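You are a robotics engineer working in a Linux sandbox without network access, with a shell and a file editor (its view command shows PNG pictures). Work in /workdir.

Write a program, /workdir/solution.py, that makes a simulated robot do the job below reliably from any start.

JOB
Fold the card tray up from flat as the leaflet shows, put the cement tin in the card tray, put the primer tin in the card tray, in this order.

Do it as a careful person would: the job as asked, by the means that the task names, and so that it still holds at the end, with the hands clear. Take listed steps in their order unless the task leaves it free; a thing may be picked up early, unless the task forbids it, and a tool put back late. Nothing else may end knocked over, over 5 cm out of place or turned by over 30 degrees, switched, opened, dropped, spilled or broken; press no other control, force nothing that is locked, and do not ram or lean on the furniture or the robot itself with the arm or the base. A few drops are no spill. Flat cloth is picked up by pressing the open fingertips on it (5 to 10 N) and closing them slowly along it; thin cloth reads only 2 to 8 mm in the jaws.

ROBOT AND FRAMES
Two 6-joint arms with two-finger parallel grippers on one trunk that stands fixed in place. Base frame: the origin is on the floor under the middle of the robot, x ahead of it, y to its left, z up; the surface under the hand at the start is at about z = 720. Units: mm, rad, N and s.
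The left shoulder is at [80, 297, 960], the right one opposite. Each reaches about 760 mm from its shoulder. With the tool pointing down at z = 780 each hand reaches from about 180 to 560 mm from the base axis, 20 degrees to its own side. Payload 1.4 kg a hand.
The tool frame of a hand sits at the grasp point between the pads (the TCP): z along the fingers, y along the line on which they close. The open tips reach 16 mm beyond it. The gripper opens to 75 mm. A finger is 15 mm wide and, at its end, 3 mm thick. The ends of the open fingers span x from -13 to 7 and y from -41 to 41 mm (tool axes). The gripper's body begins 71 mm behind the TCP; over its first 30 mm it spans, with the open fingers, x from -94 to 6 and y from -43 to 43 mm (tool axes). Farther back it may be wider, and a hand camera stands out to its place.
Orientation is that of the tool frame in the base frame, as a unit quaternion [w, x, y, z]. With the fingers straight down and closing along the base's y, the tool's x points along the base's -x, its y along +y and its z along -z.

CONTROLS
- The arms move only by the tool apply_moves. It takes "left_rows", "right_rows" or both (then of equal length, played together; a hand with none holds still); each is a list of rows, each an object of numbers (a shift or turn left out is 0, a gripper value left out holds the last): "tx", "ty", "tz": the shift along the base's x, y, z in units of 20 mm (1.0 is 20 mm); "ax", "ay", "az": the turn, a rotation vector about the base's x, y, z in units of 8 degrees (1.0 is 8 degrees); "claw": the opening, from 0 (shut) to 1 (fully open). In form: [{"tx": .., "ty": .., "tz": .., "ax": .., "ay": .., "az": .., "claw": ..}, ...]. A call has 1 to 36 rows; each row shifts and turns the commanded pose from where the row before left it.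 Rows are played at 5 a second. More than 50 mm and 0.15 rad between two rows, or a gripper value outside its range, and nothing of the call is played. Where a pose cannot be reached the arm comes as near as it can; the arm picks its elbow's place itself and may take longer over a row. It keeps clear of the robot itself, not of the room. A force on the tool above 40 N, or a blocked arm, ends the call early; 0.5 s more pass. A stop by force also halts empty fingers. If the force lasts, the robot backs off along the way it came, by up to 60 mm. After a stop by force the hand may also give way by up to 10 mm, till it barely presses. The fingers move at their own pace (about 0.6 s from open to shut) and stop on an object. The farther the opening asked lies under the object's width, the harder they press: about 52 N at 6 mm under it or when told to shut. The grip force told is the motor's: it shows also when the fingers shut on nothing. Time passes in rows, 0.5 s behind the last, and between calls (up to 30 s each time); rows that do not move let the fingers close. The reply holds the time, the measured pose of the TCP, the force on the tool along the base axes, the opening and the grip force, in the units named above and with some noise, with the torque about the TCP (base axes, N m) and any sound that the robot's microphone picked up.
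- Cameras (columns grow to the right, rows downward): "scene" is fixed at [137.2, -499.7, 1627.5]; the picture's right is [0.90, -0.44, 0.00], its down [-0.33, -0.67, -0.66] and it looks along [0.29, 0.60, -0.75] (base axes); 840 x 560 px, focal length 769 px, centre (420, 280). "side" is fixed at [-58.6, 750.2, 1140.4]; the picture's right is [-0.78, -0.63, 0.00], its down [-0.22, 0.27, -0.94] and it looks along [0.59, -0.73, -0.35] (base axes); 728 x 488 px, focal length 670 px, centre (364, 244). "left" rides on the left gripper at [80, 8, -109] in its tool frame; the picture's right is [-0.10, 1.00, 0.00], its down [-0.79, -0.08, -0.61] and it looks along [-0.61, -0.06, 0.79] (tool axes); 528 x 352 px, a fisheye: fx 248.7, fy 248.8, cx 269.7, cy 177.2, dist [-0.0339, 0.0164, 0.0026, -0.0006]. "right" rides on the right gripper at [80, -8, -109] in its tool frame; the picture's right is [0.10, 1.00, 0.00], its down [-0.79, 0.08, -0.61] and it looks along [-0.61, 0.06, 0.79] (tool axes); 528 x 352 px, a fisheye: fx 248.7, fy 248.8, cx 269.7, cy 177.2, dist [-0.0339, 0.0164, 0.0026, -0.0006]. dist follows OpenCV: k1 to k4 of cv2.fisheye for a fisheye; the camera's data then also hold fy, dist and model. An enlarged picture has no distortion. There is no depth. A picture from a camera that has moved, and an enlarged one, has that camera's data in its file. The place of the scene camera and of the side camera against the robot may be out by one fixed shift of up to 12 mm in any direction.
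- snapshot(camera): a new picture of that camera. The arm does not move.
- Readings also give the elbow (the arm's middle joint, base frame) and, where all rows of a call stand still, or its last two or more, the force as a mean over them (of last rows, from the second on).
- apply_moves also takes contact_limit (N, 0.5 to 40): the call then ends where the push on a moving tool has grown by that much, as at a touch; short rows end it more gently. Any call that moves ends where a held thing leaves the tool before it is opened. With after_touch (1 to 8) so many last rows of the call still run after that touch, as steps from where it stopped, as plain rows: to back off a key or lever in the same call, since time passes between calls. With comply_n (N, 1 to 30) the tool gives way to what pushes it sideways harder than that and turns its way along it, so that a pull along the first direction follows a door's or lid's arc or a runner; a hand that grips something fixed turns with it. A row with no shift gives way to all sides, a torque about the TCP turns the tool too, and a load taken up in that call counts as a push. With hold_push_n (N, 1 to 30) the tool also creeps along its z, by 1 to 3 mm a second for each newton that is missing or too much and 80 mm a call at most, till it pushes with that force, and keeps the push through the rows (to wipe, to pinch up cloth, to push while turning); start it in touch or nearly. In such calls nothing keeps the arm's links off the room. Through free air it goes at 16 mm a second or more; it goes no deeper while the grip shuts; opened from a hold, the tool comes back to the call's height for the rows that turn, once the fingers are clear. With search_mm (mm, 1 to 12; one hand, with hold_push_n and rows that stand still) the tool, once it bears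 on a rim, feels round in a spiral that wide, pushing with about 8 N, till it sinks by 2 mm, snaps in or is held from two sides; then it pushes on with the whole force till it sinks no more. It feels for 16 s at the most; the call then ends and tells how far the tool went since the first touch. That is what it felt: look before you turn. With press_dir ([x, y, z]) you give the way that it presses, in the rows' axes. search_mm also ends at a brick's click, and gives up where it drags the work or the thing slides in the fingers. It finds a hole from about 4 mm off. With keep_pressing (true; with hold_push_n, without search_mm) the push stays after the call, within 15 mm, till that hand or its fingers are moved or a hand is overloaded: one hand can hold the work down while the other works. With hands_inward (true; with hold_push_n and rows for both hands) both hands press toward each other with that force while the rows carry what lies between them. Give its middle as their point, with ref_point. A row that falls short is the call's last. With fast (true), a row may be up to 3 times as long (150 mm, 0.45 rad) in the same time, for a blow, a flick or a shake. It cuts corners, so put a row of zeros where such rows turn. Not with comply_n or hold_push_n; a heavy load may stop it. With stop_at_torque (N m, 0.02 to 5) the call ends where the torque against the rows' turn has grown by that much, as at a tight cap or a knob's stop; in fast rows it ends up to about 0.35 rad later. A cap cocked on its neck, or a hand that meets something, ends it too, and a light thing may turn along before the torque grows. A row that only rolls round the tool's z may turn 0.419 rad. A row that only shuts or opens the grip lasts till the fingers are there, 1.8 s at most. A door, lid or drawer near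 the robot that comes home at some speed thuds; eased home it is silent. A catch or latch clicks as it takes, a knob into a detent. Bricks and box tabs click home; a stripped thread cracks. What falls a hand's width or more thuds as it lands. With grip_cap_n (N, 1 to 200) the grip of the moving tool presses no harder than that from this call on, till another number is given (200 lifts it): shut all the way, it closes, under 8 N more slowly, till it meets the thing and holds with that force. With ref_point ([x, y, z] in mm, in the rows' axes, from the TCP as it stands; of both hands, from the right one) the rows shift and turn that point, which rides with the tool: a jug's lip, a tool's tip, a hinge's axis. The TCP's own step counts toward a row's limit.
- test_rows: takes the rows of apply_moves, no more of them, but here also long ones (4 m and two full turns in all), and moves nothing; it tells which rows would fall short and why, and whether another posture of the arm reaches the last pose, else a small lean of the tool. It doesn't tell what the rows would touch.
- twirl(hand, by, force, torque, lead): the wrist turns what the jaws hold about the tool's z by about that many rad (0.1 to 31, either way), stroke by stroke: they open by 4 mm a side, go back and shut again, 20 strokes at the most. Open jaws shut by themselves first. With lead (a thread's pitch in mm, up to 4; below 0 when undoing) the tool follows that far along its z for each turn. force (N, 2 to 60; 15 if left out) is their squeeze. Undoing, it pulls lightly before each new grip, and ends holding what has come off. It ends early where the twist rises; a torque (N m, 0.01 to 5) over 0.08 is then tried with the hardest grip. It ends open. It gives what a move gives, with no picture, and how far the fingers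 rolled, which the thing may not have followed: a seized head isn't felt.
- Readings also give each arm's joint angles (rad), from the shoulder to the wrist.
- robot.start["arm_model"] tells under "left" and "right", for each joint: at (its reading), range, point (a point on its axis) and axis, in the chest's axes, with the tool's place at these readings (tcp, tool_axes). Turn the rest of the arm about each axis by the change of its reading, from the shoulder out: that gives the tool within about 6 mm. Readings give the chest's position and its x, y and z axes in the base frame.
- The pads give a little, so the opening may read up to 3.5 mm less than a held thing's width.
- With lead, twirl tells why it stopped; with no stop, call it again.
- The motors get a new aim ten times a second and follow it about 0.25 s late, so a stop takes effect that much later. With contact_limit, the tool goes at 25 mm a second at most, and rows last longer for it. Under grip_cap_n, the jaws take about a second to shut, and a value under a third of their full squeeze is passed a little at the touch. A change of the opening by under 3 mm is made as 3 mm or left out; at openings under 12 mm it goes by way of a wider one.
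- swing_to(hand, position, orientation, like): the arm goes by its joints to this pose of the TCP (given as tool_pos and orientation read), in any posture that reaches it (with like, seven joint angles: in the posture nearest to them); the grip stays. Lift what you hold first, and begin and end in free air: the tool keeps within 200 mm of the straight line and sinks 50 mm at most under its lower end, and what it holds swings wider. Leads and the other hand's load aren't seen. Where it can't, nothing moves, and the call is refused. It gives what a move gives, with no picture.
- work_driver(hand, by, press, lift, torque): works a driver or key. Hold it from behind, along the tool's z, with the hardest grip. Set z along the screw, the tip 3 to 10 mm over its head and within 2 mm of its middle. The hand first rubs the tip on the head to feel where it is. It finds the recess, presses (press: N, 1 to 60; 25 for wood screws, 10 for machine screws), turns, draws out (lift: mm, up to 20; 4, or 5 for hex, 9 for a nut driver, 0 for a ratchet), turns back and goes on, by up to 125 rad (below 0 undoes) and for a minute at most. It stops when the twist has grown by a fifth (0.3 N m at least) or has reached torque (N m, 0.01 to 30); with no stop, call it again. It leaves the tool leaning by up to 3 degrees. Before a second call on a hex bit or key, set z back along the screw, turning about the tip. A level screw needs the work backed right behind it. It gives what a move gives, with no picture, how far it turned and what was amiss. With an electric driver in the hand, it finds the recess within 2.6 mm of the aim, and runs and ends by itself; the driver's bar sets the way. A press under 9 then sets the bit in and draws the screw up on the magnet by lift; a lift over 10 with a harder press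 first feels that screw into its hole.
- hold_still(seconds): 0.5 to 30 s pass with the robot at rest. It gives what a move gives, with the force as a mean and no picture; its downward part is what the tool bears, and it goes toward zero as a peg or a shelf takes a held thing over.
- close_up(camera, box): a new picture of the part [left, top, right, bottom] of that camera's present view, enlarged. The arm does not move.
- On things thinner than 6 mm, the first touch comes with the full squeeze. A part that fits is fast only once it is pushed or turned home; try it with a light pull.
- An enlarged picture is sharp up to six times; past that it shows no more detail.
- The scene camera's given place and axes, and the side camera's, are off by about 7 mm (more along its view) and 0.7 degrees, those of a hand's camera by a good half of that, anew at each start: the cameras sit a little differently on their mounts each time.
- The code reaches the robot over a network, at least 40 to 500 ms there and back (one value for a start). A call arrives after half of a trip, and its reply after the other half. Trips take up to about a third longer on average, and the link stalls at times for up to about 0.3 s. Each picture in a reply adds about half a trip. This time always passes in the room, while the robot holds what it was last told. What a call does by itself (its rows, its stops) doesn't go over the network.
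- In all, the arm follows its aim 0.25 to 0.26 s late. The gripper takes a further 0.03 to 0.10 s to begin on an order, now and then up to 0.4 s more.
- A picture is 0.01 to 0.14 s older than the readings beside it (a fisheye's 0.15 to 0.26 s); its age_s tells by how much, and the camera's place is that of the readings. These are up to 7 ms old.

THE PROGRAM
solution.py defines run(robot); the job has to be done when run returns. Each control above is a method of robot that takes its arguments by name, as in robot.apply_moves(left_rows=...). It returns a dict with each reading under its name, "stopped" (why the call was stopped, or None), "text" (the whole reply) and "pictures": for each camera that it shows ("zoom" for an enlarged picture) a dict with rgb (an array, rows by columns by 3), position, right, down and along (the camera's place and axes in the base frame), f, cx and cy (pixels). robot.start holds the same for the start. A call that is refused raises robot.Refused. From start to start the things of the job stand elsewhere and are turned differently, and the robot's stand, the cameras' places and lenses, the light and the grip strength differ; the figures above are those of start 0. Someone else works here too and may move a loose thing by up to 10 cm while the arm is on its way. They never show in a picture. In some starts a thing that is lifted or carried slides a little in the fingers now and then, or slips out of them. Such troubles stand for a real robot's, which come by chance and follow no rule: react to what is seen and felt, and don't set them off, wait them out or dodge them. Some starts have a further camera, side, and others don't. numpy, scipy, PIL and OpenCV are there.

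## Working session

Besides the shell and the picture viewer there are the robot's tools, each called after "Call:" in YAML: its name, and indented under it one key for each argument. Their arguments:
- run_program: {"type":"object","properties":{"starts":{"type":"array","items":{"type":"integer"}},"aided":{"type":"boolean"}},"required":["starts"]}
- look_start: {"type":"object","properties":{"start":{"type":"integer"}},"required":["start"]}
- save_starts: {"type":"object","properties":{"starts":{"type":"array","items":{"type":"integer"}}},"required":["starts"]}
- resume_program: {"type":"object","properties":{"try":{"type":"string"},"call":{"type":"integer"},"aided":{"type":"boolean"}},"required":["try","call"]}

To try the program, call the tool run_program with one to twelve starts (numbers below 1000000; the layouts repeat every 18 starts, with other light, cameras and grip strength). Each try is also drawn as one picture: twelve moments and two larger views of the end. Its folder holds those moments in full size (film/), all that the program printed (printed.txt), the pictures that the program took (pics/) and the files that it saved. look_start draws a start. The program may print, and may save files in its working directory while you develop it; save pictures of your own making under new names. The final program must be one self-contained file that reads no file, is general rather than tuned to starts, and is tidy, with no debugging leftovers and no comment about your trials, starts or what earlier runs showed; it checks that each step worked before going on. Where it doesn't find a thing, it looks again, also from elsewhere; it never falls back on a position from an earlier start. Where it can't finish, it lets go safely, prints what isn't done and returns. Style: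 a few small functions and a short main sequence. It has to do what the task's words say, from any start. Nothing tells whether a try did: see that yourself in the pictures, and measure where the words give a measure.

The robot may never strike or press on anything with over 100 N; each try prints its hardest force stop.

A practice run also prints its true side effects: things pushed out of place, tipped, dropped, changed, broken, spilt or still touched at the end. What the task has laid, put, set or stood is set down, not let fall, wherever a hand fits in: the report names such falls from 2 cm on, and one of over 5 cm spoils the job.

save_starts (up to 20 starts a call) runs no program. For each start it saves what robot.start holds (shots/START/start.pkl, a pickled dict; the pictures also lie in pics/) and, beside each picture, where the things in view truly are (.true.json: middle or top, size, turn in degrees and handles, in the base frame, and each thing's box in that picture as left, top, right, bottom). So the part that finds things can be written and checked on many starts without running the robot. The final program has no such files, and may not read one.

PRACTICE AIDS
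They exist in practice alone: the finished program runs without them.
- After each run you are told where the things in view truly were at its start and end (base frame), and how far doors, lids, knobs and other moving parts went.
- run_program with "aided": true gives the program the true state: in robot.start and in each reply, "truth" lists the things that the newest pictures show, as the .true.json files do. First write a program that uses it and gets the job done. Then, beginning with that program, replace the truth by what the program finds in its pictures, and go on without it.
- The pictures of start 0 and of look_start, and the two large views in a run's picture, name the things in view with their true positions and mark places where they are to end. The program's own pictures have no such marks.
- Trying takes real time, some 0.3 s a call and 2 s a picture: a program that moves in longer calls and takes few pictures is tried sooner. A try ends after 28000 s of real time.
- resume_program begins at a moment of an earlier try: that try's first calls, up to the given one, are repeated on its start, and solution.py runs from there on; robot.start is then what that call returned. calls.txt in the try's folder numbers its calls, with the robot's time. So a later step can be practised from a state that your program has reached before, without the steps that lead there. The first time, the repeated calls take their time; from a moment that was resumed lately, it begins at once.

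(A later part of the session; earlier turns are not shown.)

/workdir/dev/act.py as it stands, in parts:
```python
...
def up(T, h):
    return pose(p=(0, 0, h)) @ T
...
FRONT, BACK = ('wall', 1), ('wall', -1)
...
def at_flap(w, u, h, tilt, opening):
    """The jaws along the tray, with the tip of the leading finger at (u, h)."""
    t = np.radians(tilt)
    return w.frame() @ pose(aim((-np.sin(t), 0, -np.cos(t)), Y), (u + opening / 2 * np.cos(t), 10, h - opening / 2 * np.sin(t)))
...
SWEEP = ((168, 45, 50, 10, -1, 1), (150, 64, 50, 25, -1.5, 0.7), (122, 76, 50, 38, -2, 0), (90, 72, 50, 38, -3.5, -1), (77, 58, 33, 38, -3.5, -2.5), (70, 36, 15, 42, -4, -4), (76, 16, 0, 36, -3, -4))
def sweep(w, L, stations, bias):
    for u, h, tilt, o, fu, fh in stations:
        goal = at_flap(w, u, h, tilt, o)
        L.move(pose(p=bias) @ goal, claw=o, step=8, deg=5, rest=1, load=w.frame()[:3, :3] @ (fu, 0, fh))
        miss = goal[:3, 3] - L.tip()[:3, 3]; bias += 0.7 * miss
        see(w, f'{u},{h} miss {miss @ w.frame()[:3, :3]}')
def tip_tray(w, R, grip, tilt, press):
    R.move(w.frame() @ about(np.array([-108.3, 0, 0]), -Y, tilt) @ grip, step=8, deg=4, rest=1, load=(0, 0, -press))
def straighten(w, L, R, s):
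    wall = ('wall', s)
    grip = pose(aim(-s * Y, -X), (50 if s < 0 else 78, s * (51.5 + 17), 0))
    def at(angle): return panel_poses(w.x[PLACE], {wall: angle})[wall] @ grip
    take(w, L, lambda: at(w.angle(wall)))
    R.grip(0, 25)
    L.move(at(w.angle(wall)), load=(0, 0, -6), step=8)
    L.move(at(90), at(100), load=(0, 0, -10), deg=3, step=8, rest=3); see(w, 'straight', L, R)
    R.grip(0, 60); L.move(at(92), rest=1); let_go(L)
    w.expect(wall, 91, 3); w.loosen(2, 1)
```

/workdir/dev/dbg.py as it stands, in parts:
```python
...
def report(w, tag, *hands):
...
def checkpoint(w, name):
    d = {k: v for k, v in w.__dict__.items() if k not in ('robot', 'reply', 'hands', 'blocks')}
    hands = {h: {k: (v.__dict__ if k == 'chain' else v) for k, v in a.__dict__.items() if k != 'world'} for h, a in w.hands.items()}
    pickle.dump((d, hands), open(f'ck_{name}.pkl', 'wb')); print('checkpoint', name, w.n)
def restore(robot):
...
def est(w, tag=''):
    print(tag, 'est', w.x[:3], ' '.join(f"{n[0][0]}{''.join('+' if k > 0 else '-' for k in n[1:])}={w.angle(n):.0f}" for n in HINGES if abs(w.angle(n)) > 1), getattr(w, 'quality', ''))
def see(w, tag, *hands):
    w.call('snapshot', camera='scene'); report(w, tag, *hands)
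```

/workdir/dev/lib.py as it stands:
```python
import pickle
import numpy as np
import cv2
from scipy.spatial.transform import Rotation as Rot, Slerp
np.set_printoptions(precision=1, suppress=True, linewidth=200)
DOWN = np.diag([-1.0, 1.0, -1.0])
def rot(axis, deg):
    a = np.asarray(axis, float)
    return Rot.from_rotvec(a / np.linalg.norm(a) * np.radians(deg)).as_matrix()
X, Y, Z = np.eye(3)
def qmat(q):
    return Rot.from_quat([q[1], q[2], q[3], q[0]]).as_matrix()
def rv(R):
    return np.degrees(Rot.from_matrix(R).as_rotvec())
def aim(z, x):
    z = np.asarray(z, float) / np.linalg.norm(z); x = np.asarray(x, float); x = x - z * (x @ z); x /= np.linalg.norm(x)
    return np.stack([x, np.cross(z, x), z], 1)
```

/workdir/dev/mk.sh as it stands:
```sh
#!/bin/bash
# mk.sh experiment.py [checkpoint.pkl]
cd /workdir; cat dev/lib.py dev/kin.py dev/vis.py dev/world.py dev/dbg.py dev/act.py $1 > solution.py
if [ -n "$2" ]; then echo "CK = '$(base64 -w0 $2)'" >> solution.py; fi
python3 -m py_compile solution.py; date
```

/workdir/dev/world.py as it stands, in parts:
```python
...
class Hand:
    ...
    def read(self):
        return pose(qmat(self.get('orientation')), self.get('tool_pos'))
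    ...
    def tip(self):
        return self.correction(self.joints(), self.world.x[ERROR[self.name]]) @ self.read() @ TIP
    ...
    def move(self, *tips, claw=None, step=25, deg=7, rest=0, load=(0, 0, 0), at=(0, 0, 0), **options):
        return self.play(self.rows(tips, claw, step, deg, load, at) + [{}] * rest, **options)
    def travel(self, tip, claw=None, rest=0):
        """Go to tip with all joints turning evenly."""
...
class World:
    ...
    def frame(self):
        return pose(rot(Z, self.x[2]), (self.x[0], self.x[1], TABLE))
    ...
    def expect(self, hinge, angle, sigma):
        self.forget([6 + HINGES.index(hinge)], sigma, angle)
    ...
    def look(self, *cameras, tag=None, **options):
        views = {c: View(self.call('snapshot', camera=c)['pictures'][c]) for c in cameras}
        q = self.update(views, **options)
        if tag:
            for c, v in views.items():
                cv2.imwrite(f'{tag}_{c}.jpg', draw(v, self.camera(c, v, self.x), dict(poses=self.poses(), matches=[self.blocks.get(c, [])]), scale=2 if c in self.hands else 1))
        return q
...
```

Call:
resume_program:
  try: "028_start17"
  call: 137
  aided: true

```text
start 17: the program ran to its end; ended at 309 s after 33 calls; force stops 0; side effects: sales tray back is still touched; sales tray right side is still touched; sales tray right inner is still touched; picture: runs/037_start17/film.png
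truly, at the start (base frame, mm): card tray middle [421.0, 262.0, 721.0], turned -91.0 degrees; cement tin middle [475.0, -132.0, 764.0], turned 69.0 degrees; card tray inside top [425.0, 262.0, 723.0], turned -91.0 degrees; primer tin middle [382.0, -96.0, 764.0], turned 69.0 degrees; blue t-shirt middle [463.0, -406.0, 765.0], its own corners (two of the hem, then the upper outer ends) [[563.0, -450.0, 722.0], [530.0, -431.0, 721.0], [560.0, -366.0, 750.0], [560.0, -381.0, 724.0]], the middle of its top edge [405.0, -384.0, 798.0], 12% lying open; card tray front wall middle [345.0, 263.0, 721.0], turned to -0.0 degrees (shut 90.0, open 0.0); card tray right front ear middle [345.0, 136.0, 721.0], turned to 0.0 degrees (shut 90.0, open 0.0); card tray right outer wall middle [419.0, 129.0, 721.0], turned to 0.0 degrees (shut 90.0, open 0.0); card tray right wall top middle [418.0, 102.0, 721.0], turned to -0.0 degrees (shut 90.0, open 0.0); card tray left front ear middle [349.0, 390.0, 721.0], turned to 0.0 degrees (shut 90.0, open 0.0); card tray right inner wall middle [418.0, 75.0, 721.0], turned to -0.0 degrees (shut 90.0, open 0.0); card tray back wall middle [497.0, 260.0, 721.0], turned to -0.0 degrees (shut 90.0, open 0.0); card tray right back ear middle [493.0, 133.0, 721.0], turned to 0.0 degrees (shut 90.0, open 0.0); card tray left outer wall middle [423.0, 394.0, 721.0], turned to 0.0 degrees (shut 90.0, open 0.0); card tray left wall top middle [424.0, 421.0, 721.0], turned to -0.0 degrees (shut 90.0, open 0.0); card tray left back ear middle [497.0, 387.0, 721.0], turned to 0.0 degrees (shut 90.0, open 0.0)
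truly, at the end (base frame, mm): card tray middle [411.0, 226.0, 721.0], turned 106.0 degrees; cement tin middle [475.0, -132.0, 764.0], turned 69.0 degrees; card tray inside top [407.0, 225.0, 723.0], turned 106.0 degrees; primer tin middle [382.0, -96.0, 764.0], turned 69.0 degrees; card tray right wall top middle [382.0, 327.0, 772.0], turned to 51.8 degrees (shut 90.0, open 0.0); card tray right inner wall middle [383.0, 323.0, 750.0], turned to 123.7 degrees (shut 90.0, open 0.0); card tray right outer wall middle [381.0, 329.0, 746.0], turned to 90.6 degrees (shut 90.0, open 0.0); card tray right back ear middle [353.0, 318.0, 744.0], turned to 90.1 degrees (shut 90.0, open 0.0); card tray left back ear middle [412.0, 112.0, 744.0], turned to 78.8 degrees (shut 90.0, open 0.0); card tray right front ear middle [415.0, 336.0, 748.0], turned to 90.0 degrees (shut 90.0, open 0.0); card tray back wall middle [361.0, 211.0, 746.0], turned to 90.2 degrees (shut 90.0, open 0.0); card tray left outer wall middle [447.0, 98.0, 722.0], turned to 1.0 degrees (shut 90.0, open 0.0); card tray left front ear middle [474.0, 131.0, 748.0], turned to 80.1 degrees (shut 90.0, open 0.0); card tray left wall top middle [455.0, 72.0, 722.0], turned to 0.0 degrees (shut 90.0, open 0.0); card tray front wall middle [465.0, 241.0, 745.0], turned to 78.2 degrees (shut 90.0, open 0.0); card tray left inner wall middle [462.0, 47.0, 723.0], turned to 0.0 degrees (shut 90.0, open 0.0)
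truly, parts that move: card tray front wall turns from 90 (shut) to 0 (open) degrees: -0 at the start, -0 to 139.2 on the way, 78.2 at the end; card tray right front ear turns from 90 (shut) to 0 (open) degrees: 0 at the start, -3.8 to 147 on the way, 90 at the end; card tray right outer wall turns from 90 (shut) to 0 (open) degrees: 0 at the start, -1 to 90.7 on the way, 90.6 at the end; card tray right wall top turns from 90 (shut) to 0 (open) degrees: -0 at the start, -0 to 60.3 on the way, 51.8 at the end; card tray left front ear turns from 90 (shut) to 0 (open) degrees: 0 at the start, -6.5 to 154.2 on the way, 80.1 at the end; card tray right inner wall turns from 90 (shut) to 0 (open) degrees: -0 at the start, -0 to 135.4 on the way, 123.7 at the end; card tray back wall turns from 90 (shut) to 0 (open) degrees: -0 at the start, -0 to 126.3 on the way, 90.2 at the end; card tray right back ear turns from 90 (shut) to 0 (open) degrees: 0 at the start, -0.2 to 154 on the way, 90.1 at the end
tilt [411 225 721] 106.0 t0 bw=90 fw=72 lbe=78 lfe=80 rbe=88 rfe=86 riw=71 row=80 rwt=45 | l [102.2   8.6  36.4] z[-35.  -1. -45.] F[-3. -5.  4.] o35.6
cap20 [411 225 721] 106.0 t0 bw=90 fw=73 lbe=78 lfe=80 rbe=89 rfe=88 riw=117 row=87 rwt=14 | l [101.6   8.2  34.3] z[-35.  -1. -46.] F[2. 0. 4.] o23.9
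cap40 [411 225 721] 106.0 t0 bw=90 fw=73 lbe=78 lfe=80 rbe=89 rfe=89 riw=124 row=90 rwt=18 | l [103.    8.6  32.3] z[-34.  -0. -46.] F[ 2. -2. 11.] o19.5
cap60 [411 225 721] 106.0 t0 bw=90 fw=73 lbe=78 lfe=80 rbe=89 rfe=89 riw=125 row=90 rwt=20 | l [103.6   8.8  31.7] z[-33.  -0. -47.] F[ 2. -3. 18.] o19.0
wait [411 225 721] 106.0 t0 bw=90 fw=74 lbe=78 lfe=80 rbe=89 rfe=89 riw=125 row=90 rwt=20 | l [103.7   8.9  31.7] z[-33.  -0. -47.] F[ 3. -3. 19.] o19.0
rock [411 225 721] 106.0 t0 bw=90 fw=75 lbe=78 lfe=80 rbe=89 rfe=89 riw=131 row=90 rwt=7 | l [104.8   8.4  34. ] z[-37.  -0. -44.] F[-0. -5. 22.] o18.2
rock [411 226 721] 106.0 t0 bw=90 fw=76 lbe=78 lfe=80 rbe=89 rfe=89 riw=133 row=90 rwt=4 | l [105.8   8.4  37.1] z[-37.   0. -44.] F[-1. -5. 24.] o15.6
rock [411 226 721] 106.0 t0 bw=90 fw=76 lbe=78 lfe=80 rbe=89 rfe=89 riw=135 row=90 | l [106.    8.4  38.6] z[-37.   0. -44.] F[-3. -4. 24.] o14.3
t20 [411 226 721] 106.0 t0 bw=90 fw=77 lbe=78 lfe=80 rbe=90 rfe=89 riw=127 row=90 rwt=30 | l [103.9   8.8  38.3] z[-20.  -0. -54.] F[ 1.  0. 18.] o10.7
t10 [411 226 721] 106.0 t0 bw=90 fw=77 lbe=78 lfe=80 rbe=90 rfe=89 riw=124 row=90 rwt=43 | l [104.3   8.3  37.6] z[-10.  -1. -56.] F[-1. -0. 15.] o9.1
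t0 [411 226 721] 106.0 t0 bw=90 fw=78 lbe=78 lfe=80 rbe=90 rfe=90 riw=123 row=90 rwt=51 | l [103.7   8.8  36.9] z[ -1.  -1. -57.] F[-2.  0. 13.] o8.3
```

```bash
cd /workdir
sed -i 's/(50 if s < 0 else 78, /(50 if s < 0 else 66, /' dev/act.py
cat > dev/e24.py <<'EOF'
def run(robot):
    w = restore(robot); L, R = w.hands['left'], w.hands['right']
    w.expect(FRONT, 66, 3); L.aim = L.read()
    L.move(up(L.tip(), 20), claw=40)
    straighten(w, L, R, 1); see(w, 'both', R)
    grip = np.linalg.inv(w.frame()) @ R.tip()
    L.move(up(L.tip(), 40)); L.travel(at_flap(w, 185, 130, 50, 25), claw=25); L.move(at_flap(w, 180, 72, 50, 25), rest=2)
    w.look('left', tag='L'); est(w); see(w, 'ready', L, R); checkpoint(w, 'ready')
    tip_tray(w, R, grip, -3, 8)
    bias = np.zeros(3)
    sweep(w, L, SWEEP[1:], bias); report(w, 'down', L, R); checkpoint(w, 'down')
EOF
dev/mk.sh dev/e24.py runs/035_start17/ck_both.pkl
```

```text
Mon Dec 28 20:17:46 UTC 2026
```

Call:
resume_program:
  try: "035_start17"
  call: 174
  aided: true

```text
start 17: the program ran to its end; ended at 359 s after 33 calls; force stops 0; side effects: sales tray left front ear is still touched; sales tray left back ear is still touched; sales tray right side is still touched; sales tray right inner is still touched; picture: runs/038_start17/film.png
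truly, at the start (base frame, mm): card tray middle [421.0, 262.0, 721.0], turned -91.0 degrees; cement tin middle [475.0, -132.0, 764.0], turned 69.0 degrees; card tray inside top [425.0, 262.0, 723.0], turned -91.0 degrees; primer tin middle [382.0, -96.0, 764.0], turned 69.0 degrees; blue t-shirt middle [463.0, -406.0, 765.0], its own corners (two of the hem, then the upper outer ends) [[563.0, -450.0, 722.0], [530.0, -431.0, 721.0], [560.0, -366.0, 750.0], [560.0, -381.0, 724.0]], the middle of its top edge [405.0, -384.0, 798.0], 12% lying open; card tray front wall middle [345.0, 263.0, 721.0], turned to -0.0 degrees (shut 90.0, open 0.0); card tray right front ear middle [345.0, 136.0, 721.0], turned to 0.0 degrees (shut 90.0, open 0.0); card tray right outer wall middle [419.0, 129.0, 721.0], turned to 0.0 degrees (shut 90.0, open 0.0); card tray right wall top middle [418.0, 102.0, 721.0], turned to -0.0 degrees (shut 90.0, open 0.0); card tray left front ear middle [349.0, 390.0, 721.0], turned to 0.0 degrees (shut 90.0, open 0.0); card tray right inner wall middle [418.0, 75.0, 721.0], turned to -0.0 degrees (shut 90.0, open 0.0); card tray back wall middle [497.0, 260.0, 721.0], turned to -0.0 degrees (shut 90.0, open 0.0); card tray right back ear middle [493.0, 133.0, 721.0], turned to 0.0 degrees (shut 90.0, open 0.0); card tray left outer wall middle [423.0, 394.0, 721.0], turned to 0.0 degrees (shut 90.0, open 0.0); card tray left wall top middle [424.0, 421.0, 721.0], turned to -0.0 degrees (shut 90.0, open 0.0); card tray left back ear middle [497.0, 387.0, 721.0], turned to 0.0 degrees (shut 90.0, open 0.0)
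truly, at the end (base frame, mm): card tray middle [413.0, 263.0, 722.0], turned 109.0 degrees; cement tin middle [475.0, -132.0, 764.0], turned 69.0 degrees; card tray inside top [409.0, 262.0, 723.0], turned 109.0 degrees; primer tin middle [382.0, -96.0, 764.0], turned 69.0 degrees; card tray right inner wall middle [384.0, 346.0, 754.0], turned to 71.6 degrees (shut 90.0, open 0.0); card tray right outer wall middle [377.0, 365.0, 746.0], turned to 89.8 degrees (shut 90.0, open 0.0); card tray right wall top middle [378.0, 362.0, 771.0], turned to 69.9 degrees (shut 90.0, open 0.0); card tray right back ear middle [351.0, 353.0, 744.0], turned to 89.5 degrees (shut 90.0, open 0.0); card tray left back ear middle [420.0, 155.0, 744.0], turned to 91.7 degrees (shut 90.0, open 0.0); card tray left front ear middle [474.0, 174.0, 744.0], turned to 91.3 degrees (shut 90.0, open 0.0); card tray left outer wall middle [456.0, 138.0, 722.0], turned to 0.4 degrees (shut 90.0, open 0.0); card tray left wall top middle [465.0, 112.0, 722.0], turned to 0.0 degrees (shut 90.0, open 0.0); card tray left inner wall middle [474.0, 87.0, 722.0], turned to 0.0 degrees (shut 90.0, open 0.0); card tray back wall middle [365.0, 246.0, 746.0], turned to 91.7 degrees (shut 90.0, open 0.0); card tray front wall middle [461.0, 280.0, 746.0], turned to 91.8 degrees (shut 90.0, open 0.0); leaflet middle [630.0, 233.0, 853.0], turned -93.0 degrees
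truly, parts that move: card tray front wall turns from 90 (shut) to 0 (open) degrees: -0 at the start, -0 to 92.5 on the way, 91.8 at the end; card tray right front ear turns from 90 (shut) to 0 (open) degrees: 0 at the start, 0 to 90 on the way, 89.5 at the end; card tray right outer wall turns from 90 (shut) to 0 (open) degrees: 0 at the start, 0 to 90.5 on the way, 89.8 at the end; card tray right wall top turns from 90 (shut) to 0 (open) degrees: -0 at the start, -0 to 69.9 on the way, 69.9 at the end; card tray left front ear turns from 90 (shut) to 0 (open) degrees: 0 at the start, 0 to 91.5 on the way, 91.3 at the end; card tray right inner wall turns from 90 (shut) to 0 (open) degrees: -0 at the start, -0 to 71.6 on the way, 71.6 at the end; card tray back wall turns from 90 (shut) to 0 (open) degrees: -0 at the start, -0 to 92.7 on the way, 91.7 at the end; card tray right back ear turns from 90 (shut) to 0 (open) degrees: 0 at the start, 0 to 90 on the way, 89.5 at the end
straight [411 262 723] 109.0 t2 bw=92 fw=92 lbe=90 lfe=90 rbe=87 rfe=87 row=45 rwt=26 | l [67.2 47.6 19.8] z[  1.   9. -57.] F[-6. -2. 13.] o3.1 | r [-104.7  -10.5    5. ] z[ -0. -38. -43.] F[-1. -2.  2.] o2.6
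  NOTE left hand out of reach, approached as far as the arm can: row 8 (row 8: the arm would meet the other arm; short by 18.0 mm and 0.0 rad)
both [411 262 722] 109.0 t0 bw=92 fw=91 lbe=90 lfe=90 rbe=87 rfe=87 row=45 rwt=26 | r [-105.   -11.6    5.1] z[ -0. -38. -43.] F[-0. -1.  2.] o2.1
  NOTE left hand out of reach, approached as far as the arm can: row 1 (row 1: the arm would meet the other arm; short by 20.0 mm and 0.0 rad)
 est [414.1 268.  108.8] w+=92 w-=93 e++=82 e+-=78 o+=52 t+=22 i+=2 e-+=80 e--=83 {'left': (56, 143)}
ready [411 262 722] 109.0 t0 bw=91 fw=91 lbe=90 lfe=90 rbe=87 rfe=87 row=45 rwt=26 | l [188.   15.9  65.2] z[-44.  -1. -37.] F[0. 1. 1.] o25.0 | r [-106.2  -13.6    4.7] z[  1. -38. -43.] F[-0.  1.  1.] o2.1
checkpoint ready 194
150,64 miss [ 5.  -1.3 -6.8] [412 263 722] 109.0 t0 bw=91 fw=91 lbe=91 lfe=91 rbe=87 rfe=87 row=53 rwt=26
122,76 miss [ 1.  -0.4  1. ] [412 263 722] 109.0 t0 bw=91 fw=91 lbe=91 lfe=91 rbe=88 rfe=88 row=71 rwt=28
90,72 miss [ 0.6 -1.   3. ] [412 263 722] 109.0 t0 bw=91 fw=91 lbe=91 lfe=91 rbe=90 rfe=90 riw=3 row=90 rwt=39
77,58 miss [-0.   0.6 -0.7] [412 263 722] 109.0 t0 bw=91 fw=91 lbe=91 lfe=91 rbe=90 rfe=90 riw=9 row=90 rwt=64
70,36 miss [ 2.1  1.1 -2.4] [412 263 722] 109.0 t0 bw=91 fw=91 lbe=91 lfe=91 rbe=89 rfe=89 riw=41 row=90 rwt=68
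76,16 miss [3.4 1.9 0.3] [413 263 722] 109.0 t0 bw=91 fw=91 lbe=91 lfe=91 rbe=89 rfe=89 riw=71 row=89 rwt=69
down [413 263 722] 109.0 t0 bw=91 fw=91 lbe=91 lfe=91 rbe=89 rfe=89 riw=71 row=89 rwt=69 | l [90.6  8.1 15.7] z[ -2.   0. -57.] F[-0.  1.  3.] o35.9 | r [-103.1  -12.2    2.3] z[ -2. -37. -43.] F[-1. -3.  8.] o2.3
checkpoint down 207
```

```bash
cd /workdir; ls dev; wc -l dev/*.py
```

```text
act.py
dbg.py
e1.py
e10.py
e11.py
e12.py
e13.py
e14.py
e15.py
e16.py
e17.py
e18.py
e19.py
e2.py
e20.py
e21.py
e22.py
e23.py
e24.py
e25.py
e3.py
e4.py
e5.py
e6.py
e7.py
e8.py
e9.py
j14.pkl
kin.py
lib.py
lib0.py
m.py
mk.sh
off.py
ov0.png
ov1.png
ov2.png
overview.py
p_scene.png
p_side.png
rect.py
t.png
t_edge.py
t_fing.py
t_flat.py
t_joint.py
t_joint2.py
t_joint3.py
t_path.py
t_path2.py
t_plat.py
t_reach.py
t_reach2.py
t_top.py
t_v.py
vis.py
world.py
  158 dev/act.py
   31 dev/dbg.py
   20 dev/e1.py
   20 dev/e10.py
   16 dev/e11.py
   26 dev/e12.py
   29 dev/e13.py
   28 dev/e14.py
   19 dev/e15.py
   15 dev/e16.py
    6 dev/e17.py
   26 dev/e18.py
   17 dev/e19.py
   17 dev/e2.py
   11 dev/e20.py
   15 dev/e21.py
   14 dev/e22.py
   17 dev/e23.py
   11 dev/e24.py
   13 dev/e25.py
   31 dev/e3.py
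   15 dev/e4.py
   23 dev/e5.py
   17 dev/e6.py
   23 dev/e7.py
   23 dev/e8.py
   30 dev/e9.py
   33 dev/kin.py
   17 dev/lib.py
   70 dev/lib0.py
   13 dev/m.py
   16 dev/off.py
   18 dev/overview.py
   28 dev/rect.py
    9 dev/t_edge.py
   31 dev/t_fing.py
   18 dev/t_flat.py
   18 dev/t_joint.py
    8 dev/t_joint2.py
   23 dev/t_joint3.py
   17 dev/t_path.py
   11 dev/t_path2.py
   10 dev/t_plat.py
   17 dev/t_reach.py
   19 dev/t_reach2.py
   13 dev/t_top.py
   14 dev/t_v.py
  220 dev/vis.py
  188 dev/world.py
 1482 total
```

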